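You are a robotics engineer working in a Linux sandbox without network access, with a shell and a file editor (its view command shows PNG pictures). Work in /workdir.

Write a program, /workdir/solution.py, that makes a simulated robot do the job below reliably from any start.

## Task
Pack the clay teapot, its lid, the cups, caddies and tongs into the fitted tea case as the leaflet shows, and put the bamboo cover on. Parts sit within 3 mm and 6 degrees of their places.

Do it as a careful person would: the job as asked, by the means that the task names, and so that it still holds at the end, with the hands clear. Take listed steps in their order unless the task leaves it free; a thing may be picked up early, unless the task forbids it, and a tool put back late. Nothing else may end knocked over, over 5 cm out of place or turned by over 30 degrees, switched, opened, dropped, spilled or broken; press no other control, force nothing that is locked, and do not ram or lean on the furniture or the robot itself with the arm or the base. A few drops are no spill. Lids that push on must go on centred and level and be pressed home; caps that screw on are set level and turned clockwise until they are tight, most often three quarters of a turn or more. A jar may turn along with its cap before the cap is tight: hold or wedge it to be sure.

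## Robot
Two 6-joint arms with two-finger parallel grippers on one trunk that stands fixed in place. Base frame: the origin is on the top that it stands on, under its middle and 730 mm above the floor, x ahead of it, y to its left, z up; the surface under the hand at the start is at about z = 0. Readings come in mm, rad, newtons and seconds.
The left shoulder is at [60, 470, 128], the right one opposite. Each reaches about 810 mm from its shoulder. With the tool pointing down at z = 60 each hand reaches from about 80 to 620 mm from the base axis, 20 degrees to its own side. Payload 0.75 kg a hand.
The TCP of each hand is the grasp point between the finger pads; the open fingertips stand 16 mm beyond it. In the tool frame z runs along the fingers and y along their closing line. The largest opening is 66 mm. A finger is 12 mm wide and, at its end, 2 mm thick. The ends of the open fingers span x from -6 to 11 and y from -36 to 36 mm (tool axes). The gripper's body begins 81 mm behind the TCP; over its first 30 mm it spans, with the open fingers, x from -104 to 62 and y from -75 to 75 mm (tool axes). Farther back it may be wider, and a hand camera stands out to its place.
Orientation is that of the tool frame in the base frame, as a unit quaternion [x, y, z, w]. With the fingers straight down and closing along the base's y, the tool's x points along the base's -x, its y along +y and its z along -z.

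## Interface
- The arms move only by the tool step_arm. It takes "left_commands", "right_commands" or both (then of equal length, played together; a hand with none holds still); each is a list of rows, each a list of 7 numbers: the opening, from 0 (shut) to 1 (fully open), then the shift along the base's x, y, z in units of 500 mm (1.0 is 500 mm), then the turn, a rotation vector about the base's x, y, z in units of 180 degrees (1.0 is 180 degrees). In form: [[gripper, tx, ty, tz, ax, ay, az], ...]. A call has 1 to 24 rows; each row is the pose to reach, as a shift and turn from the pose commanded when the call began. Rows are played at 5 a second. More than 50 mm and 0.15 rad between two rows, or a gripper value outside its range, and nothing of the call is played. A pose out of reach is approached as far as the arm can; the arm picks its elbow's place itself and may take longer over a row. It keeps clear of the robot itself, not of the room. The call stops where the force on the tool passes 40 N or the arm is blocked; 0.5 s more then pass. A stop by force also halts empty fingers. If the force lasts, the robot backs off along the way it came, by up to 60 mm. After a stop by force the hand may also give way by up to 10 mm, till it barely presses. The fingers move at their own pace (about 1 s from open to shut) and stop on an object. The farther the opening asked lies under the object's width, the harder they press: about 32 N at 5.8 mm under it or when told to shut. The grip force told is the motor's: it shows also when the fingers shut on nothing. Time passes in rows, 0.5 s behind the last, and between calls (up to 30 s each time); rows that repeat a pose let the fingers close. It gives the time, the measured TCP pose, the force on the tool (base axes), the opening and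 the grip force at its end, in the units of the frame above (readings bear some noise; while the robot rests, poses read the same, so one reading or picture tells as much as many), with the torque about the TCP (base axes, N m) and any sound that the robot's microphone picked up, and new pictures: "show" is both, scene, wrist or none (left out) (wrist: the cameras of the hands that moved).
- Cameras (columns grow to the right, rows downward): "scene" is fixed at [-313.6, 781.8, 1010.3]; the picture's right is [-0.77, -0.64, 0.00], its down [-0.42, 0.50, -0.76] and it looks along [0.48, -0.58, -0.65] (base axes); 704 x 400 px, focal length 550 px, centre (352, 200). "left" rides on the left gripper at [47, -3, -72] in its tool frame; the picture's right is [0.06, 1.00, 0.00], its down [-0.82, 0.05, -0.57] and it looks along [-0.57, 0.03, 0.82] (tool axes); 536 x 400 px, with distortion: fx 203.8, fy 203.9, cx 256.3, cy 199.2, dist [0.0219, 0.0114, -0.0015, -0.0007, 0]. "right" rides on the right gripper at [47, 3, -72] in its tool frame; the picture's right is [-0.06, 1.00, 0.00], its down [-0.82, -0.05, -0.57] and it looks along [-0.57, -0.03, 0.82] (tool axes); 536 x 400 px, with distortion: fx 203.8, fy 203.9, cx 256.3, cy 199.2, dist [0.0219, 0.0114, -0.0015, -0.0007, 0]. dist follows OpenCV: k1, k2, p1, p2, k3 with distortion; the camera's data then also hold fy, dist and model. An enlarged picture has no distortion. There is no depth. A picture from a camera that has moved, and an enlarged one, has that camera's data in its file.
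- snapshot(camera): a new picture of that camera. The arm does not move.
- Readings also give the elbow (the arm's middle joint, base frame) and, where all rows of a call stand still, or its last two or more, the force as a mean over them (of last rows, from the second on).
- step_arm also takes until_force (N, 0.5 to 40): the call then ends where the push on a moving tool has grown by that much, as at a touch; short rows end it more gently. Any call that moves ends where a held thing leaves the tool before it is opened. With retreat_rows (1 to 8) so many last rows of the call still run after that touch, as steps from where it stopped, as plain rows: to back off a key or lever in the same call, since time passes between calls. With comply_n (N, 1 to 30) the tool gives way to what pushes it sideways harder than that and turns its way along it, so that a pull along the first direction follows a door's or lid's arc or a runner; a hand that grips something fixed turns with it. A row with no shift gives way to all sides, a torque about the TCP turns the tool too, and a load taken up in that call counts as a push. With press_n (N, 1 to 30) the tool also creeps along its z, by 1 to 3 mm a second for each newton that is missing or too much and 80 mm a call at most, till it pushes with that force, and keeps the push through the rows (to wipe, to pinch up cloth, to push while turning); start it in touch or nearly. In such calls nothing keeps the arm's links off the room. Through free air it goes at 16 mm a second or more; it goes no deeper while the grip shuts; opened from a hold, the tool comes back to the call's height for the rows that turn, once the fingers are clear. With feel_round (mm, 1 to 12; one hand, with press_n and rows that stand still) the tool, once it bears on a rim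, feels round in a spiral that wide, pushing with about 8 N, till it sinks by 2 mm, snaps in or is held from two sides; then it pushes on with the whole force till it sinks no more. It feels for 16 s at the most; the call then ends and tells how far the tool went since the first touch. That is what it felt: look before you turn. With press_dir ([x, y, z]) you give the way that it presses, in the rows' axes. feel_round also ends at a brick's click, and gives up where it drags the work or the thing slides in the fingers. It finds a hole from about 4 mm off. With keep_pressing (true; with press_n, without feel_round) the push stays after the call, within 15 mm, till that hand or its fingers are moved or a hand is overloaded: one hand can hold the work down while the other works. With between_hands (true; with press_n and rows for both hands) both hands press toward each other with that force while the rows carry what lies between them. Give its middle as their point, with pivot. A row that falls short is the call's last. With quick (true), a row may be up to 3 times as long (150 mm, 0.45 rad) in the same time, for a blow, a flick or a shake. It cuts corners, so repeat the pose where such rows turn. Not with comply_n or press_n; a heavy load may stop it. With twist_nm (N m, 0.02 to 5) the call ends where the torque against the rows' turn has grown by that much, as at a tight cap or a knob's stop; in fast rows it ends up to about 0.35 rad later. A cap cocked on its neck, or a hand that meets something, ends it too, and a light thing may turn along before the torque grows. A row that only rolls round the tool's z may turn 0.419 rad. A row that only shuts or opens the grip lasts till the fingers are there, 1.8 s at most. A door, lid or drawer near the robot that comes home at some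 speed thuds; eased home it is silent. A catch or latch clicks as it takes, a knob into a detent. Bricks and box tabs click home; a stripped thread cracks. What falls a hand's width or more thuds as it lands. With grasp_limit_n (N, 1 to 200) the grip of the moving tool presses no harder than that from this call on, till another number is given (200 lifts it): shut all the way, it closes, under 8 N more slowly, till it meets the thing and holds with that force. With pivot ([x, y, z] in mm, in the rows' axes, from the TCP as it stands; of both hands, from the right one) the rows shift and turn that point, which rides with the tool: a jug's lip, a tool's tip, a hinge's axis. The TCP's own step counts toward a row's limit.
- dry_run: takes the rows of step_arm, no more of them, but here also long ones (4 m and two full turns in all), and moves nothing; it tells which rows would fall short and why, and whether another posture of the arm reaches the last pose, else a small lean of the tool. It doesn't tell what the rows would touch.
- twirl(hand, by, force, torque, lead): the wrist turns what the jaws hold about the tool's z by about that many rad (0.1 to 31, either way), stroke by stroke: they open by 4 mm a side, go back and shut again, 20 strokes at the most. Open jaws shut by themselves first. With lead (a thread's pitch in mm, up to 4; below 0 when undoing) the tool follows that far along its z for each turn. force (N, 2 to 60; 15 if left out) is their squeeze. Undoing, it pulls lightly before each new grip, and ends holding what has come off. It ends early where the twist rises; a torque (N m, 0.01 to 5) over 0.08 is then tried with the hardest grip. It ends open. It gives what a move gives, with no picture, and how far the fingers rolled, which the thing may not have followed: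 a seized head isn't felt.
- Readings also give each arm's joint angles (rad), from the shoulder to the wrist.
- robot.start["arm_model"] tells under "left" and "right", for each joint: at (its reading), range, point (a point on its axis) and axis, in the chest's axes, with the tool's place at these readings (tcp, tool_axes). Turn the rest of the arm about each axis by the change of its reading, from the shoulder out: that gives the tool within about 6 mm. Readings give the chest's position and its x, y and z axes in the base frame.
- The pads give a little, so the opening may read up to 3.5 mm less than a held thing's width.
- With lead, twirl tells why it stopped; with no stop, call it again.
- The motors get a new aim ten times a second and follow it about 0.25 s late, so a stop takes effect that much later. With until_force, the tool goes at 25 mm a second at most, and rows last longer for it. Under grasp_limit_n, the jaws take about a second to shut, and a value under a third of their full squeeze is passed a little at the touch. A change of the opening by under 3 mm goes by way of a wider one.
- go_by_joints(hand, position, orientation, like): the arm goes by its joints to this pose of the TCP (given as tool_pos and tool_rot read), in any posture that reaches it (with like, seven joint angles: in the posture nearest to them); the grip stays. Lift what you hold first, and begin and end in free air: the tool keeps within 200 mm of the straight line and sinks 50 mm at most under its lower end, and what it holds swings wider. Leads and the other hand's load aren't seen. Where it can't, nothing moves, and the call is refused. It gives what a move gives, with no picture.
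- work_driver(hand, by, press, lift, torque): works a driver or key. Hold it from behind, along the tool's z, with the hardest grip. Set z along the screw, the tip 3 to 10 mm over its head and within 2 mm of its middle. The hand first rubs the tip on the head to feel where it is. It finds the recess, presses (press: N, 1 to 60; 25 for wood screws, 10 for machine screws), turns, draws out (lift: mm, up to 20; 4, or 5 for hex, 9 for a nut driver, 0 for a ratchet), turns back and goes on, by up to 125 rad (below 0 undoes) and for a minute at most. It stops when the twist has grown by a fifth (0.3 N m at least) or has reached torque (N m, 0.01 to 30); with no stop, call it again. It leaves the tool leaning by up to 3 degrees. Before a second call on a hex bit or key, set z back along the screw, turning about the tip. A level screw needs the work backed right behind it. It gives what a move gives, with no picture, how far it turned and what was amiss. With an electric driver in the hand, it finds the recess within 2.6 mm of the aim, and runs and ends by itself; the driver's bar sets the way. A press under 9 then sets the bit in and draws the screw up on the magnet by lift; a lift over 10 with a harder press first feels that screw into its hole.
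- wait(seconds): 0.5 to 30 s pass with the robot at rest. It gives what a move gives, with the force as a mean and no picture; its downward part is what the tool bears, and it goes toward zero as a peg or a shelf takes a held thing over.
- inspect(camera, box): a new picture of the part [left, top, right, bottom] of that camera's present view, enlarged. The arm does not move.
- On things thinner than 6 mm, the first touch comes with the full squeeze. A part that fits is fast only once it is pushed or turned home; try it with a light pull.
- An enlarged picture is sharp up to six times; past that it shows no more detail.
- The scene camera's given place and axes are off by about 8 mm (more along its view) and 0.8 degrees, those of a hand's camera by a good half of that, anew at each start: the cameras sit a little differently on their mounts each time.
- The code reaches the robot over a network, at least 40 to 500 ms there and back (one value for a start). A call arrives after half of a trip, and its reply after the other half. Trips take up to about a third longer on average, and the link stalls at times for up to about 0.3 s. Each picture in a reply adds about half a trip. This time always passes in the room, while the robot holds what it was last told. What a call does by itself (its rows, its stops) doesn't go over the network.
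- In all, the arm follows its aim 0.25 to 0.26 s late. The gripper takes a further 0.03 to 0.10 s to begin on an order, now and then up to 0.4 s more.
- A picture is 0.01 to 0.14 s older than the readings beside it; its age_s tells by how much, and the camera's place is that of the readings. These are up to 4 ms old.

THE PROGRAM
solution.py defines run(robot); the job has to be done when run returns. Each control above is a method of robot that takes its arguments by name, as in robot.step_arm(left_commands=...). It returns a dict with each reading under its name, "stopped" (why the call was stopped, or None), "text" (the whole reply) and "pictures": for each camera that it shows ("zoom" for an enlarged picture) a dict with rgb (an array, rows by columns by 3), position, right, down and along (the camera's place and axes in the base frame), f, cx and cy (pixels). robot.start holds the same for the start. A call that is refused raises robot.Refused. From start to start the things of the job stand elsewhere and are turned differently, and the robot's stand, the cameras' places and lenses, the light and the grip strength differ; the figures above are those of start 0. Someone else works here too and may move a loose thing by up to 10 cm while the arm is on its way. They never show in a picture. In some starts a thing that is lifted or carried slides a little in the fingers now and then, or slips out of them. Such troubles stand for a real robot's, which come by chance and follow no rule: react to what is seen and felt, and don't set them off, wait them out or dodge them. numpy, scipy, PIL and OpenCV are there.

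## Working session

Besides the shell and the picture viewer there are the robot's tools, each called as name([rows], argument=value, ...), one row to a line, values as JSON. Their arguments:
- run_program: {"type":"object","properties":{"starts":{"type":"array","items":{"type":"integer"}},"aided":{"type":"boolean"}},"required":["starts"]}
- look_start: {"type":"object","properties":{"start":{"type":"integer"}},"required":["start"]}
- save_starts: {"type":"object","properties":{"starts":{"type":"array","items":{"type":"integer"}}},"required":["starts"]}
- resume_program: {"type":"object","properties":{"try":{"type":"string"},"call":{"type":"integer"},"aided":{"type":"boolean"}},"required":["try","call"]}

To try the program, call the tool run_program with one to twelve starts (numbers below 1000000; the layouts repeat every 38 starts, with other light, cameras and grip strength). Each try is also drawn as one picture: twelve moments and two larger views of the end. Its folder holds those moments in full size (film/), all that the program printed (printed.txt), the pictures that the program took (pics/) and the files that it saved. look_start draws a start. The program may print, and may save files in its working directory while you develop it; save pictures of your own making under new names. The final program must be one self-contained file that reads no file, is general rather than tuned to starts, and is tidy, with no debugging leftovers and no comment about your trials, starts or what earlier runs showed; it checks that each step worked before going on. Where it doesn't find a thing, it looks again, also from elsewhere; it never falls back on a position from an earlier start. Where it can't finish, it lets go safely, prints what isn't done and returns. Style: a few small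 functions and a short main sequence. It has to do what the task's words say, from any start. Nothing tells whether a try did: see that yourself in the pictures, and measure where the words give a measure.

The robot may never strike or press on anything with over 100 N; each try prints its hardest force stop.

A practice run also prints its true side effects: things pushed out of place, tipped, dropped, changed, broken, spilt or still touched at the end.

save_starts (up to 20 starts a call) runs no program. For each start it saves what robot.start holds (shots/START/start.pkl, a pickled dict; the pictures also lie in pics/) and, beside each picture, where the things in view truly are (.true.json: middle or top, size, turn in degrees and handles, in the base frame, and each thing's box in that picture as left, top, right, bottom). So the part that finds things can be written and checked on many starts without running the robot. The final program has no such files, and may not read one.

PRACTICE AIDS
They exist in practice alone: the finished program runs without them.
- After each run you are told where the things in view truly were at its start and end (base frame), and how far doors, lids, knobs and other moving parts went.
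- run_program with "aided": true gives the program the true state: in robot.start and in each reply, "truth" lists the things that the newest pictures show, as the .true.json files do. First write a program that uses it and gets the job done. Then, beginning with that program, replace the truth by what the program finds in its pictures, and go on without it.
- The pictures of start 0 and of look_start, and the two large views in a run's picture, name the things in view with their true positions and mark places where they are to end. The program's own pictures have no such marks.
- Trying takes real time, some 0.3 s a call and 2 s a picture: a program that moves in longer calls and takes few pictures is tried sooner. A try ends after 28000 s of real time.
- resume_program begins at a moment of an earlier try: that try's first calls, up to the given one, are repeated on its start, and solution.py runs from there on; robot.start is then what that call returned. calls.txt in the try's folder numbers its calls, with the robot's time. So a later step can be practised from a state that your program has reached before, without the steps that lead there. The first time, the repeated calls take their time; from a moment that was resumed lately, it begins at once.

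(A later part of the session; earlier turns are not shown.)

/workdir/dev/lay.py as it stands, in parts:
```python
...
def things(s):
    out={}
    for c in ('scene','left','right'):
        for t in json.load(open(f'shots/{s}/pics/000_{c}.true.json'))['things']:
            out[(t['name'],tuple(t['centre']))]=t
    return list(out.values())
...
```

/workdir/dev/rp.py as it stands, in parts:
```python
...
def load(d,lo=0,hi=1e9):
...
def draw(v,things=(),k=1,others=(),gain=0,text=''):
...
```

```bash
cd /workdir && cat src/d_job.py src/z_debug.py dev/build.sh dev/rp.py
```

```text
# ---------------------------------------------------------------- the job

UNCALIBRATED = 30, 30, 30, 0.1, 0.1, 0.2
NEARBY = 3, 3, 1.5, DEG / 2, DEG / 2, DEG
IN_HAND = 4, 4, 4, 5 * DEG, 5 * DEG, 5 * DEG


class Packer:
    def __init__(self, robot):
        self.robot = robot
        self.arms = Arm(robot, "left"), Arm(robot, "right")
        self.case, self.loose, self.packed, self.fixed = None, [], [], [STAND]

    def contents(self):
        return [Thing(kind, self.case.pose @ seat) for kind, seat in self.packed]

    def things(self, *but):
        known = [*self.fixed, self.case, *self.loose, *self.contents()]
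        return [thing for thing in known if thing and thing not in but]

    def other(self, arm):
        return self.arms[arm is self.arms[0]]

    def travel(self, arm, goal, load=None):
        if apart(arm.tool, goal)[0] > 1:
            arm.follow(route(arm, goal, [*self.things(load), Thing(GRIPPER, self.other(arm).tool)], load))

    def park(self, arm):
        if apart(arm.tool, arm.home)[0] > 80:
            self.travel(arm, arm.home)

    def tour(self, arm, stops):
        self.park(self.other(arm))
        views = []
        for stop in stops:
            try:
                self.travel(arm, stop)
            except Trouble as trouble:
                note("tour", trouble)
                continue
            views.append(arm.look())
        return views

    def survey(self):
        stops = [(470, 400, 15), (420, 180, -15), (310, 330, 10), (220, 120, -10), (160, 280, 10), (90, 190, -5)]
        return [view for arm in self.arms for view in self.tour(
            arm, [pose(x, y * arm.sign, 260, rz=yaw * arm.sign * DEG) @ pose(ry=pi) for x, y, yaw in stops])]

    def prepare(self):
        for arm in self.arms:
            arm.anchor()
        views = self.survey()
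        sightings = [(view, recognise(view, CASE, spot, slack=UNCALIBRATED)) for view in views for spot in spots([view], CASE, 1)]
        note("coarse", np.array([c.support for v, c in sightings]), np.array([v.shows(apply(c.pose, CASE.shape.points)).mean() for v, c in sightings]))
        sightings = [(view, inv(view.camera) @ case.pose) for view, case in sightings if case.support > 0.6]
        where, misses = calibrate(self.arms, sightings)
        note("misses", misses)
        self.case = Thing(CASE, where)
        for arm in self.arms[::-1]:
            for roll, lean, swing in ((0, 30, 0), (75, 10, 0), (150, 25, 40), (30, 10, 0), (-40, 30, -40), (-100, 10, 0), (-155, 25, 0)):
                stops = (viewpoint(arm, apply(self.case.pose, 24 * UP), 155, lean + more, roll, swing) for more in (0, 10, 20))
                for view in self.tour(arm, [stop for stop in stops if arm.strain(stop) < 0.2][:1]):
                    views.append(view)
                    case = max(fit(view, CASE, self.case.pose, UNCALIBRATED, 10), recognise(view, CASE, self.case.pose[:2, 3], slack=UNCALIBRATED), key=lambda t: t.support)
                    if case.support > 0.6:
                        sightings.append((view, inv(view.camera) @ case.pose))
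                        self.case.pose, misses = calibrate(self.arms, sightings)
        note("misses", misses, [a.offsets / DEG for a in self.arms], coords(self.case.pose))
        if np.median(misses) > 5:
            raise Trouble('calibration')
        self.find_all(views)

    def find_all(self, views):
        self.fixed += truth(LEAFLET)
        self.loose = [thing for kind in GRIPS for thing in truth(kind)]

    def take(self, arm, thing, grasp):
        grip = GRIPS[thing.kind]
        self.park(self.other(arm))
        arm.grip = 1
        self.travel(arm, pose(z=70) @ thing.pose @ grasp)
        for height, reach in ((40, 8), (8, 4)):
            view = arm.look()
            seen = fit(view, thing.kind, thing.pose, ON_TABLE, reach, self.things(thing))
            note("see", thing.kind.name, seen.support, dev(thing.pose, seen.pose))
            if seen.support < 0.35:
                thing.pose = min(truth(thing.kind), key=lambda t: apart(t.pose, thing.pose)[0]).pose
                raise Trouble("it is not where it was")
            thing.pose = seen.pose
            arm.grip = min((grip.width + 24) / 66, 1) if height < 20 else 1
            arm.glide(pose(z=height) @ thing.pose @ grasp, 12)
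        for height in (3, 0):
            arm.glide(pose(z=height) @ thing.pose @ grasp)
            note(" at", dev(pose(z=height) @ thing.pose @ grasp, arm.tool))
        arm.set_fingers(0, grasp_limit_n=grip.force)
        note(" shut", arm.opening, dev(thing.pose @ grasp, arm.tool))
        if not -5 < arm.opening - grip.width < 2:
            raise Trouble("the fingers missed it")
        held = inv(arm.tool) @ thing.pose
        arm.glide(pose(z=40) @ arm.tool, 15)
        thing.pose = arm.tool @ held

    def put(self, arm, thing, seat, depth):
        held, eye = inv(arm.tool) @ thing.pose, arm
        if thing.kind is COVER:
            eye = self.other(arm)
            stops = [viewpoint(eye, apply(self.case.pose, 80 * UP), 290, 50, 0, swing) for swing in range(-40, 41, 10)]
            stops = [stop for stop in stops if eye.strain(stop) < 0.2 and clearance(apply(stop, hand_points(66)), self.things()) > 20]
            self.travel(eye, min(stops, key=lambda stop: abs(abs(stop[:3, 1] @ self.case.pose[:3, 0]) - 0.75)))
            self.case = fit(eye.look(), CASE, self.case.pose, NEARBY, 6, self.things(self.case))
        case = self.case
        self.travel(arm, pose(z=depth + (85 if thing.kind is COVER else 65)) @ case.pose @ seat @ inv(held), thing)
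        for height in (30, 12, 6, 5, 4, 3, 2, None):
            view = eye.look()
            seen = fit(view, thing.kind, arm.tool @ held, IN_HAND, 5)
            note(" held", seen.support, dev(arm.tool @ held, seen.pose))
            held, thing.pose = inv(arm.tool) @ seen.pose, seen.pose
            if eye is arm:
                case = fit(view, CASE, case.pose, NEARBY, 4, self.things(self.case))
            target = case.pose @ seat
            miss = coords(inv(target) @ seen.pose)
            note("  case", case.support, dev(self.case.pose, case.pose), "miss", dev(target, seen.pose), true_miss(thing, seat))
            if height is None or miss[2] < depth + 8 and norm(miss[:2]) < 0.5:
                break
            arm.glide(pose(z=depth + height) @ target @ inv(held), 12)
        goal = target @ inv(held)
        for height in np.arange(depth - 2, -12, -4):
            arm.glide(pose(z=height) @ goal, learn=False)
            left = (arm.tool - goal)[2, 3]
            note("  down", height, dev(target, arm.tool @ held), force(arm))
            if left > height + 4:
                break
        seen = fit(eye.look(), thing.kind, arm.tool @ held, IN_HAND, 5)
        note("  rests", seen.support, dev(target, seen.pose), true_miss(thing, seat))
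        arm.play([arm.forward(arm.joints + arm.lead.mean(0))])
        before = arm.tool
        arm.set_fingers(GRIPS[thing.kind].width + 12)
        note("  open", dev(before, arm.tool))
        arm.glide(pose(z=60) @ arm.tool, 15)
        arm.set_fingers(66)
        view = eye.look()
        if eye is arm:
            case = fit(view, CASE, case.pose, NEARBY, 4, self.things(self.case))
        seen = fit(view, thing.kind, case.pose @ seat, IN_HAND, 4, [self.case, *self.contents()])
        note(" CHECK", thing.kind.name, seen.support, dev(case.pose @ seat, seen.pose), true_miss(seen, seat))

    def pack(self, kind, seat, depth):
        for attempt in range(3):
            thing = min((t for t in self.loose if t.kind is kind), key=lambda t: apart(t.pose, self.case.pose)[0])
            target = self.case.pose @ seat
            beside = [t for t in self.things(thing, self.case) if norm((t.pose - target)[:2, 3]) > 5]
            arm = None
            try:
                arm, grasp, turn = plan(self.arms, thing, target, self.things(thing), beside)
                note("PLAN", kind.name, arm.side, "lean", np.arcsin(grasp[2, 0]) / DEG, arm.inverse(thing.pose @ grasp), arm.inverse(target @ turn @ grasp))
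                self.take(arm, thing, grasp)
                self.put(arm, thing, seat @ turn, depth)
                break
            except Trouble as trouble:
                note("TROUBLE", kind.name, trouble)
                if arm:
                    arm.look()
                    arm.set_fingers(66)
                    arm.glide(pose(z=40) @ arm.tool, learn=False)
                    before = arm.tool
                    arm.anchor()
                    note("anchor", dev(before, arm.tool))
                    arm.look()
                    thing.pose = min(truth(thing.kind), key=lambda t: apart(t.pose, thing.pose)[0]).pose
        else:
            raise Trouble('gave up')
        self.loose.remove(thing)
        self.packed.append((kind, seat))


def run(robot):
    packer = Packer(robot)
    packer.prepare()
    for kind, seat, depth in PACKING:
        packer.pack(kind, seat, depth)
    for arm in packer.arms:
        packer.park(arm)


# ---------------------------------------------------------------- development only
import pickle, time, traceback
np.set_printoptions(precision=2, suppress=True, linewidth=250)
NAMES = {'bamboo tongs': TONGS, 'clay teapot': TEAPOT, 'clay lid': LID, 'celadon cup': CUP, 'square caddy': SQUARE,
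         'six-sided caddy': HEXAGON, 'bamboo cover': COVER, 'fitted tea case': CASE, 'leaflet': LEAFLET}
CALLS, NOTES, LAST = [], [], {}


def note(*a):
    NOTES.append("%d " % len(CALLS) + " ".join("%.2f" % x if isinstance(x, (float, np.floating)) else str(x) for x in a))


def dev(a, b):
    c = coords(inv(a) @ b)
    return "(%.1f %.1f %.1f | %.1f %.1f %.1f)" % (*c[:3], *c[3:] / DEG)


def truth(kind):
    return [Thing(kind, pose(*t['centre'][:2], t['foot_top_z'][0], rz=t['yaw'] * DEG), t.get('tilt', 0)) for t in LAST.get('truth') or [] if NAMES.get(t['name']) is kind]


def true_miss(thing, seat):
    try:
        t = min(truth(thing.kind), key=lambda t: apart(t.pose, thing.pose)[0])
        c = coords(inv(truth(CASE)[0].pose @ seat) @ t.pose)
        return "TRUE(%.1f %.1f %.1f yaw %.0f tilt %s)" % (*c[:3], c[5] / DEG, t.support)
    except Exception:
        return ""


def force(arm):
    return LAST[arm.side + "_ft_force"]


class Spy:
    def __init__(self, robot):
        self.r, self.start, self.Refused = robot, robot.start, robot.Refused
        LAST.update(robot.start)

    def __getattr__(self, name):
        def call(**kw):
            try:
                reply = getattr(self.r, name)(**kw)
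            except self.Refused as e:
                CALLS.append((name, kw, str(e)))
                note("REFUSED", name, e)
                raise
            CALLS.append((name, kw, reply))
            if len(CALLS) > 62 or not reply.get('pictures'):
                LAST.update({k: v for k, v in reply.items() if k != 'truth' or reply.get('pictures')})
            if reply.get("stopped") or any(w in reply.get("text", "") for w in ("short", "sound", "thud", "clear")):
                note("REPLY", name, reply.get("stopped"), [l for l in reply["text"].split("\n") if not l.startswith(("left_", "right_", "chest", "time", "truth"))][:3])
            return reply
        return call


plain_run, plain_fit, plain_look, FITS = run, fit, Arm.look, []


def look(arm, *a, **k):
    view = plain_look(arm, *a, **k)
    view.i = len(CALLS)
    return view


Arm.look = look


def fit(view, kind, guess, slack, reach, others=(), *a, **k):
    result = plain_fit(view, kind, guess, slack, reach, others, *a, **k)
    FITS.append(dict(i=getattr(view, 'i', 0), kind=kind.name, guess=guess, slack=slack, reach=reach, others=[(t.kind.name, t.pose) for t in others],
                     pose=result.pose, support=result.support, offsets=view.arm.offsets, mount=view.arm.mount, tint=view.arm.tint,
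                     by=[f.name for f in traceback.extract_stack()[-5:-1]]))
    return result


def run(robot):
    t0, c0 = time.time(), time.process_time()
    try:
        plain_run(Spy(robot))
    except Exception:
        note("CRASH", traceback.format_exc())
        print(traceback.format_exc()[-400:])
    print(len(CALLS), "calls", round(time.time() - t0), "s", round(time.process_time() - c0), "cpu", sum("TROUBLE" in n for n in NOTES), "troubles")
    open("notes.txt", "w").write("\n".join(NOTES) + "\n")
    if not getattr(robot, "replay", False) is True:
        pickle.dump((robot.start, CALLS), open("log.pkl", "wb"))
    pickle.dump(FITS, open("fits.pkl", "wb"))
#!/bin/sh
cd /workdir && cat src/a_model.py src/b_vision.py src/c_arm.py src/d_job.py src/z_debug.py > solution.py && python3 -c "import solution"
import sys,pickle,time,glob;sys.path[:0]=['/workdir','/workdir/dev']
from solution import *
import solution as S
from vis import grid
class R: pass
def load(d,lo=0,hi=1e9):
    r=R();r.start,C=pickle.load(open(d+'/log.pkl','rb'));p=Packer(r);A={a.side:a for a in p.arms};V=[]
    for i,(name,kw,rep) in enumerate(C):
        if isinstance(rep,str):continue
        if 'left_tool_pos' in rep:
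            for a in p.arms:a.read(rep)
        if name=='snapshot' and lo<=i+1<=hi:
            v=View(A[kw['camera']],rep['pictures'][kw['camera']]);v.i=i+1;v.truth=rep.get('truth');V.append(v)
    return p,V,C
def tr(src,kind):
    LAST['truth']=src;return truth(kind)
def rgb(v):
    m,a,b=cv2.split(v.tones);g=m-(a+b)/6;return np.dstack([g+b/2,g,g+a/2])
def draw(v,things=(),k=1,others=(),gain=0,text=''):
    im=cv2.convertScaleAbs(cv2.resize(rgb(v)*(.6+.4*v.clear[...,None]),None,fx=k,fy=k,interpolation=cv2.INTER_CUBIC),alpha=1.4)
    pt=lambda p:tuple(((p+.5)*k*16-8).astype(int))
    for t in things:
        P,uv,n=v.outline(t.kind.shape,t.pose);s=v.shows(apply(t.pose,P),others);uv,n=uv[s],n[s]
        if not s.any():continue
        off,w=find_edges(v,np.dstack([v.tones,v.likeness(t.kind.colour)]),uv,n,1.5)
        for p,m,o,w in zip(uv,n,off,w):
            cv2.circle(im,pt(p),8,(0,255,0) if w>.5 and abs(o)<1 else (255,0,255),-1,cv2.LINE_AA,4)
            if w>0 and gain:cv2.line(im,pt(p),pt(p+m*o*gain),(255,255,0),1,cv2.LINE_AA,4)
    cv2.putText(im,'%s %s %s'%(getattr(v,'i',''),' '.join('%.2f'%t.support for t in things),text),(4,16),0,.5,(0,255,255),1)
    return im
class Replay:
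    replay=True
    class Refused(Exception):pass
    def __init__(s,d):s.start,s.C=pickle.load(open(d+'/log.pkl','rb'));s.i=0
    def __getattr__(s,name):
        def call(**kw):
            n,k,r=s.C[s.i];s.i+=1;assert n==name,(s.i,n,name)
            if isinstance(r,str):raise s.Refused(r)
            return r
        return call
KINDS={k.name:k for k in [*NAMES.values(),GRIPPER,STAND.kind]}
def fits(d,pick=lambda f:True):
    "yields (record, view) with the calibration of that moment"
    r=R();r.start,C=pickle.load(open(d+'/log.pkl','rb'));last=None
    for f in pickle.load(open(d+'/fits.pkl','rb')):
        if not pick(f):continue
        if last is None or last.i!=f['i']:
            name,kw,rep=C[f['i']-1];a=Arm(r,kw['camera']);a.offsets,a.mount,a.tint=f['offsets'],f['mount'],f['tint']
            rd=[c[2] for c in C[:f['i']] if 'left_tool_pos' in c[2]][-1];a.read(rd)
            last=View(a,list(rep['pictures'].values())[0]);last.i=f['i'];last.truth=rep.get('truth');last.pic=list(rep['pictures'].values())[0];last.rd=rd
        f['K']=KINDS[f['kind']];f['O']=[Thing(KINDS[n],p) for n,p in f['others'] if n in KINDS];f['T']=Thing(f['K'],f['pose'],f['support'])
        yield f,last
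if __name__=='__main__':
    import os
    d=os.path.abspath(sys.argv[1]);r=Replay(d);os.chdir(d);S.run(r)
```

```bash
cd /workdir && ls runs/009_start1 runs/009_start1/film; cut -c1-200 runs/009_start22/notes.txt | head -150
```

```text
runs/009_start1:
calls.txt
film
film.png
fits.pkl
log.pkl
notes.txt
pics
printed.txt
solution.py

runs/009_start1/film:
00_0s.png
01_27s.png
02_57s.png
03_80s.png
04_104s.png
05_141s.png
06_179s.png
07_224s.png
08_279s.png
09_327s.png
10_404s.png
11_499s.png
28 coarse [0.96 0.2  0.76 0.88 0.89 0.82 0.12 0.69 0.71 0.13] [0.24 0.39 0.86 0.67 0.55 0.2  0.28 0.78 0.52 0.67]
28 misses [27.64  3.64  2.33  2.2  27.82  7.24  1.67]
58 misses [31.58  1.69  2.21  2.17 32.8   6.12  3.7   2.93  2.8   2.01  2.35  1.65  3.38  1.95  3.87  1.54  1.43  2.45  1.45  2.14  1.93] [array([-0.73, -0.01, -0.3 ,  0.8 , -0.64,  0.59]), array([ 0.
58 PLAN tongs left lean -10.00 [-1.41  0.37  1.77 -0.02  0.83  0.1 ] [-1.13  0.27  1.87 -0.1   0.84  0.51]
61 see tongs 0.94 (1.8 -0.4 1.4 | 0.4 0.1 -0.1)
63 see tongs 0.94 (-0.3 0.1 0.9 | 0.6 0.2 0.2)
65  at (0.5 0.8 0.5 | 0.2 -0.1 0.0)
66  at (0.2 -0.4 -0.1 | -0.0 -0.3 -0.0)
67  shut 13.50 (1.8 -0.3 1.3 | -0.1 0.1 -0.0)
70  held 0.76 (-1.0 -0.6 -2.1 | -0.1 1.8 -0.1)
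70   case 0.94 (-0.3 0.2 0.0 | 0.2 0.1 0.1) miss (-0.7 -0.3 72.6 | -0.4 1.8 0.0) TRUE(-1.0 0.0 71.0 yaw 0 tilt 1)
72  held 0.78 (0.0 0.1 -0.1 | 0.3 0.1 0.0)
72   case 0.91 (-0.6 0.2 0.3 | 0.4 0.1 0.1) miss (-1.2 0.2 40.2 | 0.4 0.6 -0.1) TRUE(-1.0 0.0 37.0 yaw 0 tilt 2)
74  held 0.88 (0.2 0.3 0.1 | 1.0 -0.2 0.0)
74   case 0.90 (-0.2 0.4 0.1 | 0.4 0.0 0.0) miss (0.1 0.8 22.5 | 0.9 -0.1 0.3) TRUE(0.0 1.0 19.0 yaw 0 tilt 2)
76  held 0.89 (0.1 0.0 -0.1 | -0.0 -0.0 0.0)
76   case 0.91 (-0.4 0.7 0.1 | 0.4 0.0 0.2) miss (0.4 -0.1 16.2 | 0.0 -0.4 0.1) TRUE(0.0 0.0 12.0 yaw 0 tilt 3)
77   down 8 (0.2 0.9 8.1 | 0.1 -0.1 -0.1) [0.7, -1.0, 5.1]
78   down 4 (0.6 1.2 4.6 | 0.3 -0.2 -0.1) [1.3, -2.5, 5.4]
79   down 0 (1.0 1.2 3.5 | 0.3 -0.3 -0.1) [0.5, 1.8, 9.7]
80   down -4 (2.0 1.3 3.4 | 0.5 -0.6 -0.1) [1.3, 2.2, 17.0]
81   rests 0.87 (1.6 1.3 3.8 | 0.9 1.2 0.0) TRUE(1.0 1.0 2.0 yaw 0 tilt 0)
83   open (-0.4 -0.3 -0.1 | 0.2 0.1 -0.1)
86  CHECK tongs 0.94 (-0.1 0.7 2.7 | -1.4 0.1 -0.0) TRUE(1.0 1.0 2.0 yaw 0 tilt 0)
86 PLAN teapot left lean -0.00 [-1.01 -0.4   2.59  0.    0.96 -0.47] [-1.02  0.34  1.67 -0.    1.13  0.55]
88 see teapot 0.74 (3.0 0.7 0.4 | 0.0 0.1 -0.8)
90 see teapot 0.67 (0.5 0.1 -0.2 | 0.2 -0.2 0.1)
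92  at (-0.7 0.8 0.6 | 0.1 0.0 -0.3)
93  at (0.2 -0.6 0.2 | -0.2 0.1 -0.2)
94  shut 57.40 (0.2 -0.5 0.6 | -0.3 0.2 0.0)
97  held 0.55 (0.2 -0.4 -2.8 | 0.5 -0.5 -0.1)
97   case 0.79 (-0.1 0.3 -0.2 | 0.2 0.2 0.1) miss (-3.7 -1.2 68.4 | -0.1 0.2 -0.1) TRUE(-5.0 -1.0 69.0 yaw 5 tilt 0)
99  held 0.74 (0.1 0.0 0.2 | 0.2 -0.2 5.3)
99   case 0.83 (-0.2 0.4 -0.2 | 0.4 0.1 0.1) miss (0.4 1.3 44.3 | 0.0 -0.1 5.1) TRUE(-1.0 1.0 44.0 yaw 5 tilt 0)
101  held 0.68 (-0.1 0.0 0.1 | -0.4 0.0 -0.6)
101   case 0.82 (0.3 0.7 0.5 | 0.3 -0.0 0.1) miss (-0.0 0.6 26.1 | -0.6 0.1 -0.7) TRUE(-1.0 1.0 26.0 yaw 0 tilt 1)
103  held 0.67 (-0.0 -0.0 0.0 | 0.2 0.0 0.8)
103   case 0.80 (-0.2 0.1 0.5 | 0.2 0.0 -0.2) miss (-0.4 -0.3 18.8 | 0.1 -0.0 0.9) TRUE(-2.0 0.0 18.0 yaw 1 tilt 0)
105  held 0.69 (0.0 -0.1 -0.1 | -0.3 -0.0 -0.8)
105   case 0.81 (-0.2 0.3 -0.5 | 0.2 -0.0 0.1) miss (0.3 0.1 20.3 | -0.3 0.1 -1.3) TRUE(-1.0 0.0 20.0 yaw -1 tilt 0)
106   down 12 (0.8 1.1 13.1 | 0.1 -0.2 0.1) [2.3, -1.3, 4.0]
107   down 8 (-1.5 0.2 10.1 | 0.0 0.2 0.2) [1.6, -0.5, 11.7]
108   down 4 (-0.9 0.1 4.1 | 0.0 0.1 -0.1) [-1.0, 1.7, 5.5]
109   down 0 (-0.9 -0.2 1.1 | 0.2 0.0 0.3) [0.4, 4.0, 5.9]
110   down -4 (1.1 -0.0 0.2 | 0.2 -0.4 0.3) [-0.4, 0.1, 8.4]
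111   rests 0.66 (0.7 0.1 0.6 | 0.3 -0.3 1.3) TRUE(0.0 0.0 0.0 yaw 2 tilt 1)
113   open (-0.1 0.0 -0.1 | -0.0 -0.2 0.0)
116  CHECK teapot 0.78 (-0.1 -0.3 0.7 | -0.5 1.0 1.5) TRUE(0.0 0.0 0.0 yaw 2 tilt 0)
116 PLAN lid left lean -10.00 [-1.42  0.07  2.21  0.21  0.93 -1.99] [-1.1   0.29  1.64  0.19  1.22 -1.68]
118 see lid 0.84 (0.3 -1.1 0.6 | -0.0 -0.0 -0.2)
120 see lid 0.79 (0.0 -0.2 -0.1 | 0.0 -0.1 0.9)
122  at (-0.6 -0.7 -0.2 | 0.0 -0.1 0.1)
123  at (0.3 -0.2 -0.5 | 0.0 0.1 -0.3)
124  shut 13.50 (0.5 0.1 1.0 | -0.1 -0.0 -0.1)
127  held 0.92 (1.2 0.0 0.4 | 1.5 -4.5 0.1)
127   case 0.97 (0.1 -0.9 -0.6 | 0.2 -0.0 -0.1) miss (-0.1 0.5 70.1 | 1.9 -4.2 -0.2) TRUE(-0.9 0.5 68.7 yaw -3 tilt 4)
129  held 0.87 (-0.1 -0.0 0.2 | -0.4 0.1 -0.0)
129   case 0.89 (0.4 0.4 -0.1 | 0.3 0.1 -0.1) miss (-0.2 0.9 37.5 | -0.2 -0.0 -0.3) TRUE(-0.4 1.4 36.7 yaw -3 tilt 1)
131  held 0.90 (-0.0 -0.0 0.0 | 0.1 0.1 -0.3)
131   case 0.88 (0.4 0.7 -0.1 | 0.4 0.1 0.1) miss (0.2 0.4 17.6 | 0.4 0.2 -0.3) TRUE(0.5 0.9 16.7 yaw -2 tilt 1)
133  held 0.86 (0.0 0.1 -0.0 | 0.0 0.1 -0.1)
133   case 0.88 (0.5 0.5 -0.2 | 0.5 0.1 0.1) miss (0.7 0.3 12.1 | 0.1 0.3 0.2) TRUE(0.5 0.9 10.7 yaw -2 tilt 1)
135  held 0.85 (0.0 -0.1 0.0 | -0.3 -0.1 0.0)
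135   case 0.88 (0.1 0.3 -0.5 | 0.5 0.2 0.0) miss (0.2 -0.6 15.0 | -0.1 -0.0 0.0) TRUE(0.0 0.0 13.7 yaw -2 tilt 1)
137  held 0.83 (0.2 0.0 -0.2 | 0.0 -0.0 -0.3)
137   case 0.88 (0.2 0.5 0.2 | 0.4 0.2 0.1) miss (-0.0 -0.6 12.9 | -0.1 -0.3 -0.2) TRUE(-0.5 -0.9 11.7 yaw -2 tilt 1)
139  held 0.85 (-0.1 -0.0 0.1 | -0.1 0.3 -0.3)
139   case 0.88 (0.2 0.5 -0.2 | 0.4 0.2 0.0) miss (-0.4 -0.3 11.1 | -0.2 0.2 -0.5) TRUE(-0.9 0.5 10.7 yaw -2 tilt 1)
140   down 6 (0.8 -0.2 5.5 | 0.1 0.1 -0.1) [0.7, -2.7, 5.9]
141   down 2 (0.4 0.1 1.2 | 0.1 0.1 -0.1) [1.8, -1.4, 5.3]
142   down -2 (0.4 -0.3 0.8 | -0.1 -0.1 -0.1) [4.7, -6.8, 16.3]
143   down -6 (0.4 -0.8 0.7 | -0.2 -0.2 -0.3) [2.3, -3.0, 21.3]
144   rests 0.66 (-0.3 -0.6 1.5 | -0.8 -0.1 -0.2) TRUE(-0.5 -0.9 0.7 yaw -2 tilt 0)
146   open (-0.0 -0.9 -0.9 | 0.5 0.0 -0.1)
149  CHECK lid 0.79 (0.7 -1.7 0.1 | 0.5 -0.5 -0.2) TRUE(0.4 -1.4 0.7 yaw -3 tilt 0)
149 PLAN cup right lean -10.00 [ 0.99  0.06  2.15 -0.05  0.76  0.22] [ 1.17  0.62  1.24 -0.07  1.12  0.42]
152 see cup 0.91 (0.2 -1.2 0.6 | 0.0 -0.0 0.6)
154 see cup 0.81 (0.1 -0.1 -0.2 | -0.0 -0.1 0.2)
156  at (0.6 0.1 0.2 | 0.1 -0.0 -0.2)
157  at (2.1 -0.9 1.2 | 0.1 0.7 0.3)
158  shut 53.80 (1.9 -1.8 1.5 | -0.1 0.9 0.0)
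161  held 0.47 (0.7 -2.0 0.6 | -0.5 0.4 -0.3)
161   case 0.68 (-0.1 0.2 0.4 | 0.2 -0.1 -0.1) miss (-1.0 -4.2 72.7 | -0.9 0.9 0.0) TRUE(-1.0 -4.0 72.0 yaw -1 tilt 1)
163  held 0.41 (0.2 -0.1 0.1 | -0.8 -0.7 0.3)
163   case 0.68 (0.2 0.3 0.4 | 0.4 -0.1 0.0) miss (0.5 1.1 44.7 | -0.9 -0.6 0.5) TRUE(0.0 2.0 44.0 yaw -1 tilt 1)
165  held 0.42 (0.0 0.1 0.0 | 0.7 -0.2 -0.0)
165   case 0.66 (-0.3 0.4 0.7 | 0.4 -0.1 -0.1) miss (0.8 0.3 25.6 | 0.5 -0.1 -0.3) TRUE(1.0 0.0 25.0 yaw -2 tilt 1)
167  held 0.40 (-0.2 -0.0 0.2 | 0.1 0.8 0.2)
167   case 0.67 (-0.1 0.6 0.6 | 0.4 0.0 -0.1) miss (-0.7 0.0 20.2 | 0.3 0.6 0.5) TRUE(-1.0 0.0 19.0 yaw -1 tilt 1)
169  held 0.42 (-0.2 0.2 -0.0 | 0.2 0.4 0.1)
169   case 0.69 (0.4 0.0 0.2 | 0.4 -0.1 -0.1) miss (0.5 0.5 18.8 | 0.1 0.6 0.1) TRUE(1.0 1.0 18.0 yaw -1 tilt 1)
171  held 0.44 (-0.1 -0.0 0.1 | 0.1 0.1 0.3)
171   case 0.68 (-0.3 0.3 0.9 | 0.4 -0.1 0.0) miss (-0.6 -0.9 15.9 | -0.1 0.3 0.4) TRUE(0.0 -1.0 15.0 yaw -2 tilt 1)
173  held 0.40 (0.0 0.1 -0.0 | 0.2 -0.0 0.1)
173   case 0.67 (-0.0 0.1 0.4 | 0.3 -0.1 -0.1) miss (0.2 0.7 19.3 | 0.1 -0.3 -0.0) TRUE(0.0 1.0 18.0 yaw -2 tilt 1)
175  held 0.41 (0.2 -0.2 0.0 | -0.4 -0.3 0.3)
175   case 0.68 (-0.2 0.3 0.7 | 0.3 -0.1 -0.0) miss (0.4 -0.6 17.1 | -0.3 -0.1 0.3) TRUE(0.0 0.0 16.0 yaw -2 tilt 1)
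176   down 12 (0.7 0.1 12.4 | -0.0 -0.2 0.1) [0.9, 1.8, 3.9]
177   down 8 (0.7 -0.1 8.7 | -0.0 -0.1 0.1) [0.8, 2.5, 4.7]
178   down 4 (0.4 -0.1 4.8 | 0.1 -0.1 0.1) [0.7, 2.3, 4.2]
179   down 0 (0.3 -0.3 0.5 | 0.1 -0.1 0.0) [1.3, 2.5, 4.5]
180   down -4 (1.3 0.5 -0.1 | 0.3 -0.3 0.1) [2.0, 4.8, 11.7]
181   down -8 (0.6 2.7 -0.6 | 0.7 -0.3 -0.2) [1.6, 2.8, 11.4]
182   rests 0.40 (0.7 0.3 0.3 | -2.2 -0.3 0.6) TRUE(0.0 1.0 -1.0 yaw -3 tilt 2)
184   open (-0.2 -0.4 0.0 | 0.1 -0.1 -0.1)
187  CHECK cup 0.60 (0.1 1.0 0.0 | 0.5 1.0 0.0) TRUE(1.0 1.0 0.0 yaw -3 tilt 0)
187 PLAN cup right lean -10.00 [ 0.63  0.01  2.23  0.08  0.75 -0.39] [ 1.16  0.6   1.24 -0.02  1.13  0.12]
189 see cup 0.96 (0.2 0.5 0.9 | -0.0 0.0 0.5)
191 see cup 0.84 (-0.6 0.6 -0.2 | -0.0 0.1 -0.5)
193  at (-0.0 0.3 0.4 | 0.2 -0.1 -0.1)
194  at (0.3 1.4 1.1 | -0.3 0.3 -0.1)
195  shut 53.80 (0.5 1.1 1.3 | -0.4 0.1 0.2)
198  held 0.48 (-2.4 -2.4 -2.5 | -0.1 3.7 -0.1)
198   case 0.42 (0.2 0.2 0.2 | 0.1 -0.0 -0.0) miss (-3.7 -1.1 73.8 | 0.2 3.4 -0.6) TRUE(0.0 0.0 76.0 yaw -1 tilt 0)
200  held 0.45 (0.5 0.1 0.5 | -0.3 -0.3 0.8)
200   case 0.49 (0.1 0.4 0.7 | 0.2 0.0 -0.1) miss (2.1 -0.0 43.5 | -0.3 -0.6 0.9) TRUE(3.7 2.1 44.0 yaw 0 tilt 4)
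202  held 0.39 (1.4 -0.2 1.0 | -1.0 -1.9 0.3)
202   case 0.48 (-0.6 1.6 -0.6 | 0.2 0.0 -0.4) miss (1.6 0.4 28.2 | -1.1 -2.1 0.8) TRUE(0.8 2.9 26.0 yaw -1 tilt 3)
204  held 0.38 (0.3 0.9 0.7 | 0.7 -0.3 -0.0)
204   case 0.48 (-0.3 1.4 -1.2 | 0.3 -0.1 -0.4) miss (0.1 0.5 20.2 | 0.5 -0.2 0.2) TRUE(-0.7 1.2 18.0 yaw -2 tilt 2)
205   down 12 (-0.0 0.6 12.9 | 0.1 0.0 -0.2) [2.3, 2.7, 4.4]
206   down 8 (0.0 -0.3 8.1 | -0.1 0.2 -0.1) [1.6, 2.8, 4.3]
207   down 4 (0.3 -0.1 4.9 | 0.0 0.1 -0.0) [1.0, 3.5, 4.1]
208   down 0 (-0.4 -0.9 3.0 | -0.1 0.2 -0.0) [-0.1, 0.5, 6.5]
209   down -4 (-1.5 -2.3 2.8 | -0.4 0.3 -0.0) [2.5, 5.6, 10.9]
210   rests 0.39 (0.2 -1.2 4.0 | 0.3 -1.9 1.1) TRUE(-1.5 -1.7 1.0 yaw -2 tilt 2)
212   open (0.1 -0.4 -0.2 | 0.0 -0.1 -0.1)
215  CHECK cup 0.51 (-0.7 -1.7 1.6 | -0.6 -0.3 -0.0) TRUE(-0.5 -1.9 2.0 yaw -2 tilt 0)
215 PLAN cup right lean -10.00 [ 1.69 -0.16  2.41 -0.1   0.73  0.45] [ 1.14  0.59  1.22  0.03  1.16 -0.18]
217 see cup 0.76 (-0.9 -1.5 -0.1 | 0.0 -0.0 -0.5)
219 see cup 0.03 (1.1 2.1 -0.1 | 0.0 0.0 -0.3)
219 TROUBLE cup it is not where it was
223 anchor (0.0 -0.5 -0.8 | 0.0 0.0 0.0)
224 PLAN cup right lean -10.00 [ 1.52  0.01  2.21 -0.05  0.74  0.24] [ 1.14  0.59  1.22  0.03  1.16 -0.18]
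226 see cup 0.91 (-0.7 -1.2 0.1 | 0.0 -0.1 -0.0)
228 see cup 0.88 (0.3 -0.4 -0.2 | 0.0 -0.1 -0.7)
230  at (0.1 0.2 0.2 | 0.2 -0.3 -0.2)
231  at (1.2 1.2 0.9 | -0.2 -0.0 -0.1)
232  shut 53.50 (1.9 0.8 1.9 | -0.2 0.2 -0.3)
235  held 0.46 (-0.3 0.8 -1.0 | 0.4 -0.4 0.3)
235   case 0.26 (-0.3 0.0 0.2 | -0.0 0.1 0.1) miss (-0.2 0.8 73.7 | -0.1 -0.4 0.2) TRUE(0.0 -0.0 74.0 yaw 1 tilt 1)
237  held 0.49 (-0.6 -1.2 0.9 | -1.1 0.9 0.3)
237   case 0.31 (0.2 0.1 1.5 | -0.0 -0.2 0.0) miss (-0.7 -0.7 42.7 | -0.8 0.8 0.3) TRUE(0.0 -0.0 42.0 yaw 1 tilt 1)
239  held 0.61 (0.1 -0.0 -0.2 | -0.1 -0.3 0.5)
239   case 0.39 (0.1 0.3 1.3 | 0.0 -0.2 -0.2) miss (0.8 -1.9 21.2 | -0.8 -0.0 0.6) TRUE(1.7 -1.5 21.0 yaw -0 tilt 0)
241  held 0.61 (0.2 -0.1 0.0 | -0.1 -0.2 0.6)
241   case 0.41 (0.2 0.2 0.8 | 0.0 -0.2 -0.1) miss (0.2 -1.6 17.9 | -0.6 0.1 0.4) TRUE(0.7 -1.2 18.0 yaw -0 tilt 0)
243  held 0.64 (-0.1 0.1 -0.0 | 0.1 0.0 0.1)
243   case 0.47 (0.3 0.3 1.0 | 0.1 -0.2 -0.1) miss (-0.7 -0.5 17.3 | -0.1 0.3 0.3) TRUE(-0.3 -1.0 18.0 yaw -1 tilt 0)
245  held 0.62 (0.0 -0.2 0.2 | -0.4 -0.1 -0.6)
```

View /workdir/start0/pics/000_scene.png

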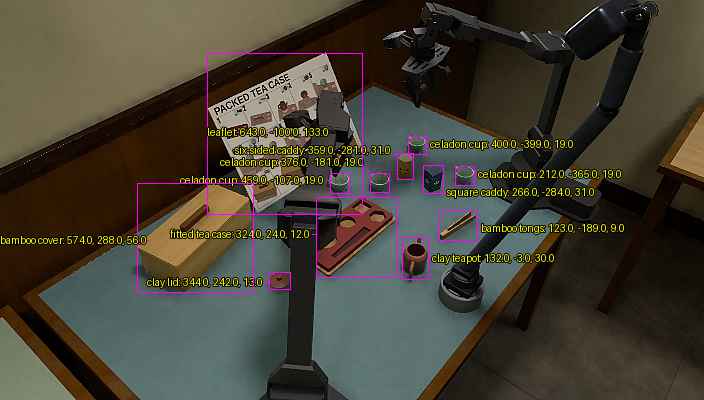

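```bash
cd /workdir && cat dev/lay.py dev/t4.py dev/t5.py dev/vis.py | head -120; python3 - <<'E'
import sys;sys.path.insert(0,'dev')
from lay import things
import collections
c=collections.Counter();sz=collections.defaultdict(set)
for s in range(38):
    T=things(s)
    c[tuple(sorted(collections.Counter(t['name'] for t in T).items()))]+=1
    for t in T: sz[t['name']].add(tuple(t.get('size',[])))
for k,v in c.items():print(v,k)
for k,v in sz.items():print(k,list(v)[:4])
print(T[0])
E
```

```text
import pickle, json, numpy as np, cv2, collections
def things(s):
    out={}
    for c in ('scene','left','right'):
        for t in json.load(open(f'shots/{s}/pics/000_{c}.true.json'))['things']:
            out[(t['name'],tuple(t['centre']))]=t
    return list(out.values())
if __name__=='__main__':
  by=collections.defaultdict(list)
  ims=[]
  col={'fitted tea case':(60,60,200),'bamboo tongs':(100,200,230),'clay teapot':(60,80,160),'clay lid':(100,100,255),'celadon cup':(150,220,150),'square caddy':(255,120,60),'six-sided caddy':(0,220,255),'bamboo cover':(60,150,200),'leaflet':(255,255,255)}
  for s in range(38):
    T=things(s)
    im=np.zeros((230,310,3),np.uint8)
    P=lambda x,y:(int(155-y/4),int(215-x/4))
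    for t in T:
        by[t['name']].append((s,t))
        c=t['centre'];a=np.radians(t['yaw']);sx,sy=t['size'][:2]
        if 'cup' in t['name'] or 'lid' in t['name']:
            cv2.circle(im,P(*c[:2]),int(sx/8),col[t['name']],1);continue
        pts=[P(c[0]+u*sx/2*np.cos(a)-v*sy/2*np.sin(a),c[1]+u*sx/2*np.sin(a)+v*sy/2*np.cos(a)) for u,v in((1,1),(1,-1),(-1,-1),(-1,1))]
        cv2.polylines(im,[np.array(pts)],True,col.get(t['name'],(128,128,128)))
        cv2.line(im,P(*c[:2]),P(c[0]+sx/2*np.cos(a),c[1]+sx/2*np.sin(a)),col.get(t['name'],(128,128,128)))
    for p in((60,470),(60,-470),(0,0)): cv2.circle(im,P(*p),10,(128,128,128),-1)
    cv2.putText(im,str(s),(5,20),0,0.6,(0,255,255),1); cv2.rectangle(im,(0,0),(309,229),(70,70,70))
    ims.append(im)
  ims+=[np.zeros_like(ims[0])]*2
  cv2.imwrite('dev/lay.png',np.vstack([np.hstack(ims[i*5:i*5+5]) for i in range(8)]))
  for n,l in by.items():
    c=np.array([t['centre'] for s,t in l]);print(n,len(l),c.min(0),c.max(0),set(tuple(t['size']) for s,t in l) if n!='leaflet' else '', set(k for s,t in l for k in t))
    if 'cup' not in n and 'lid' not in n and 'caddy' not in n: print('  yaw',[int(t['yaw']) for s,t in l])
    for nm,sh in(('L',(60,470)),('R',(60,-470))):
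        d=np.hypot(c[:,0]-sh[0],c[:,1]-sh[1]);print('  dist',nm,d.min().round(),d.max().round())
from t1 import *
def search(views,kind,count,others):
    found=[]
    for spot in spots(views,kind,count):
        where=pose(*spot);P=apply(where,kind.shape.points[::10])
        best=sorted(views,key=lambda v:-v.shows(P,others).mean()**3/norm(v.camera[:3,3]-where[:3,3]))[:2]
        found.append(max((recognise(v,kind,spot,others) for v in best),key=lambda t:t.support))
    return found
for d in sorted(glob.glob('../runs/007_*')):
    V,arms,TR=load(d);V=[v for v in V if not v.tag.startswith('over')];print(d,len(V));others=[]
    for n in ['leaflet','fitted tea case','bamboo cover','clay teapot','clay lid','celadon cup','square caddy','six-sided caddy','bamboo tongs']:
        k=KN[n];T=[t for t in TR if t['name']==n];t0=time.time()
        if not T:continue
        F=search(V,k,len(T)+3,others)
        def err(f):
            t=min(T,key=lambda t:norm(tp(t)[:2,3]-f.pose[:2,3]));c=coords(inv(tp(t))@f.pose);s=360/k.symmetry
            return '%.2f(%.0f,%.0f)'%(f.support,norm(c[:2]),0 if k.symmetry>6 else (c[5]/DEG+s/2)%s-s/2)
        print('  ',k.name,*map(err,F),round(time.time()-t0,1),'s')
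        if k in(LEAFLET,COVER):others.append(max(F,key=lambda t:t.support))
import sys,pickle,time;sys.path[:0]=['/workdir','/workdir/dev']
from solution import *
import lay
class R: pass
for s in map(int,sys.argv[1:]) if sys.argv[1:] else range(38):
    r=R();r.start=pickle.load(open(f'shots/{s}/start.pkl','rb'));LAST['truth']=lay.things(s)
    p=Packer(r);p.case=truth(CASE)[0];p.find_all([]);out=[];t0=time.time()
    for a in p.arms:a.joints=a.inverse(a.home)
    for kind,seat,depth in PACKING:
        c=[t for t in p.loose if t.kind is kind]
        if not c:out.append('--');continue
        thing=min(c,key=lambda t:apart(t.pose,p.case.pose)[0]);target=p.case.pose@seat
        beside=[t for t in p.things(thing,p.case) if norm((t.pose-target)[:2,3])>5]
        try:
            arm,g,turn=plan(p.arms,thing,target,p.things(thing),beside)
            A,B=thing.pose@g,target@turn@g;P=hand_points(GRIPS[kind].width+24)
            txt='%s%+.0f/%.1f/%.0f,%.0f'%(arm.side[0],np.arcsin(g[2,0])/DEG,min(arm.inverse(pose(z=90)@T)[2] for T in(A,B)),clearance(apply(A,P),p.things(thing)),clearance(apply(B,P),beside))
            n=len(route(arm,pose(z=70)@A,p.things()));arm.joints=arm.inverse(pose(z=40)@A);thing.pose=pose(z=40)@thing.pose
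            m=len(route(arm,pose(z=depth+(85 if kind is COVER else 65))@B,p.things(thing),thing));arm.joints=arm.inverse(pose(z=60)@B)
            out.append(txt+'/%d'%m)
        except Trouble as e:out.append(kind.name.upper()+':'+str(e))
        p.loose.remove(thing);p.packed.append((kind,seat))
    print(s,*out,round(time.time()-t0),flush=True)
import numpy as np, cv2
from scipy.spatial import ConvexHull
from kin import *
inv=np.linalg.inv
def apply(T,P): return P@T[:3,:3].T+T[:3,3]
def unit(v): return v/np.maximum(np.linalg.norm(v,axis=-1,keepdims=True),1e-9)
def twist(x): return pose(rotm(x[3:]),x[:3])
def untwist(T): return np.r_[T[:3,3],Ro.from_matrix(T[:3,:3]).as_rotvec()]
def flat(x,y,z=0,yaw=0): return pose(rotm([0,0,np.radians(yaw)]),[x,y,z])
def ring(r,z,x=0,y=0,n=48,a0=0,a1=None):
    a=np.radians(np.linspace(a0,a0+360,n,endpoint=False) if a1 is None else np.linspace(a0,a1,n))
    return np.c_[x+r*np.cos(a),y+r*np.sin(a),np.full(n,z)]
def rounded(a,b,r,z,x=0,y=0):
    return np.vstack([ring(r,z,x+i*(a-r),y+j*(b-r),4,90*k,90*k+90) for k,(i,j) in enumerate(((1,1),(-1,1),(-1,-1),(1,-1)))])
class View:
    def __init__(s,p):
        s.rgb=p['rgb'];s.f=np.array([p['f'],p.get('fy',p['f'])]);s.c=np.array([p['cx'],p['cy']])-0.5;s.dist=np.array(p.get('dist',np.zeros(5)))
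        s.T=pose(Ro.from_matrix(np.c_[p['right'],p['down'],p['along']]).as_matrix(),p['position'])
        s.im=cv2.GaussianBlur(s.rgb.astype('f'),(0,0),0.7)
    def project(s,P):
        z=np.maximum(P[...,2],1);x=P[...,0]/z;y=P[...,1]/z;r=x*x+y*y;k1,k2,p1,p2,k3=s.dist
        g=1+r*(k1+r*(k2+r*k3))
        return np.stack([x*g+2*p1*x*y+p2*(r+2*x*x),y*g+p1*(r+2*y*y)+2*p2*x*y],-1)*s.f+s.c
    def inside(s,uv,m=3): return (uv>m).all(-1)&(uv<np.array(s.rgb.shape[1::-1])-1-m).all(-1)
def sample(im,uv):
    uv=uv.astype('f');return cv2.remap(im,uv[...,0],uv[...,1],cv2.INTER_LINEAR,borderMode=cv2.BORDER_REPLICATE)
def loop_samples(L,step=3,counts=None):
    A=L;B=np.roll(L,-1,0)
    n=counts if counts is not None else np.maximum(1,np.round(np.linalg.norm(B-A,axis=1)/step)).astype(int)
    i=np.repeat(np.arange(len(A)),n);t=np.concatenate([(np.arange(k)+.5)/k for k in n])[:,None]
    return A[i]+t*(B-A)[i],unit(B-A)[i],n
G0=dict(a=125.5,b=55.5,cr=6,px=-59.5,py=17.1,pr=30,sx=-115.6,sw=5.6,cx=25,cy=17.1,r=20.6,qx=94,qy=27,qa=20,hx=94,hy=-27,hr=23.1,t0=-91.6,t1=40.2,ty=-36.6,w0=6,w1=11)
def case_loops(g):
    z=24;a=np.degrees(np.arcsin(g['sw']/g['pr']))
    holes=[np.vstack([ring(g['pr'],z,g['px'],g['py'],48,-180+a,180-a),[[g['sx'],g['py']+g['sw'],z],[g['sx'],g['py']-g['sw'],z]]]),
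      ring(g['r'],z,g['cx'],g['cy']),rounded(g['qa'],g['qa'],2,z,g['qx'],g['qy']),ring(g['hr'],z,g['hx'],g['hy'],6),
      np.array([[g['t0'],g['ty']-g['w0'],z],[g['t1'],g['ty']-g['w1'],z],[g['t1'],g['ty']+g['w1'],z],[g['t0'],g['ty']+g['w0'],z]])]
    return [rounded(g['a'],g['b'],g['cr'],z)]+[h[::-1] for h in holes]
CN=[loop_samples(l)[2] for l in case_loops(G0)]
def case_samples(g):
    S=[loop_samples(l,counts=n) for l,n in zip(case_loops(g),CN)]
    return np.vstack([s[0] for s in S]),np.vstack([s[1] for s in S])
def redness(im):
    L=np.log(im+4);a=L[...,0]-L[...,1];b=L[...,2]-L[...,1]
    return (np.clip((a-0.4)/0.25,0,1)*np.clip((b+0.45)/0.2,0,1)).astype('f')
38 (('bamboo cover', 1), ('bamboo tongs', 1), ('celadon cup', 4), ('clay lid', 1), ('clay teapot', 1), ('fitted tea case', 1), ('leaflet', 1), ('six-sided caddy', 1), ('square caddy', 1))
fitted tea case [(264.0, 124.0, 24.0)]
bamboo tongs [(130.0, 20.0, 18.0)]
clay teapot [(107.0, 58.0, 60.0)]
clay lid [(49.0, 49.0, 26.0)]
celadon cup [(55.0, 55.0, 38.0)]
square caddy [(38.0, 38.0, 62.0)]
six-sided caddy [(44.0, 38.0, 62.0)]
bamboo cover [(264.0, 124.0, 111.0)]
leaflet [(420.0, 193.0, 265.0)]
{'name': 'fitted tea case', 'centre': [306.0, -98.0, 12.0], 'size': [264.0, 124.0, 24.0], 'yaw': -94.0, 'tilt': 0, 'foot_top_z': [0.0, 24.0], 'box': [306, -25, 558, 86]}
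```

```bash
cd /workdir && python3 - <<'E'
import sys;sys.path.insert(0,'dev')
from rp import *
p,V,C=load('runs/009_start22',0,58)
print(len(V))
ims=[draw(v) for v in V[:12]]
im=np.vstack([np.hstack(ims[i:i+3]) for i in range(0,12,3)])
cv2.imwrite('dev/a.png',im)
E
```

```text
26
```

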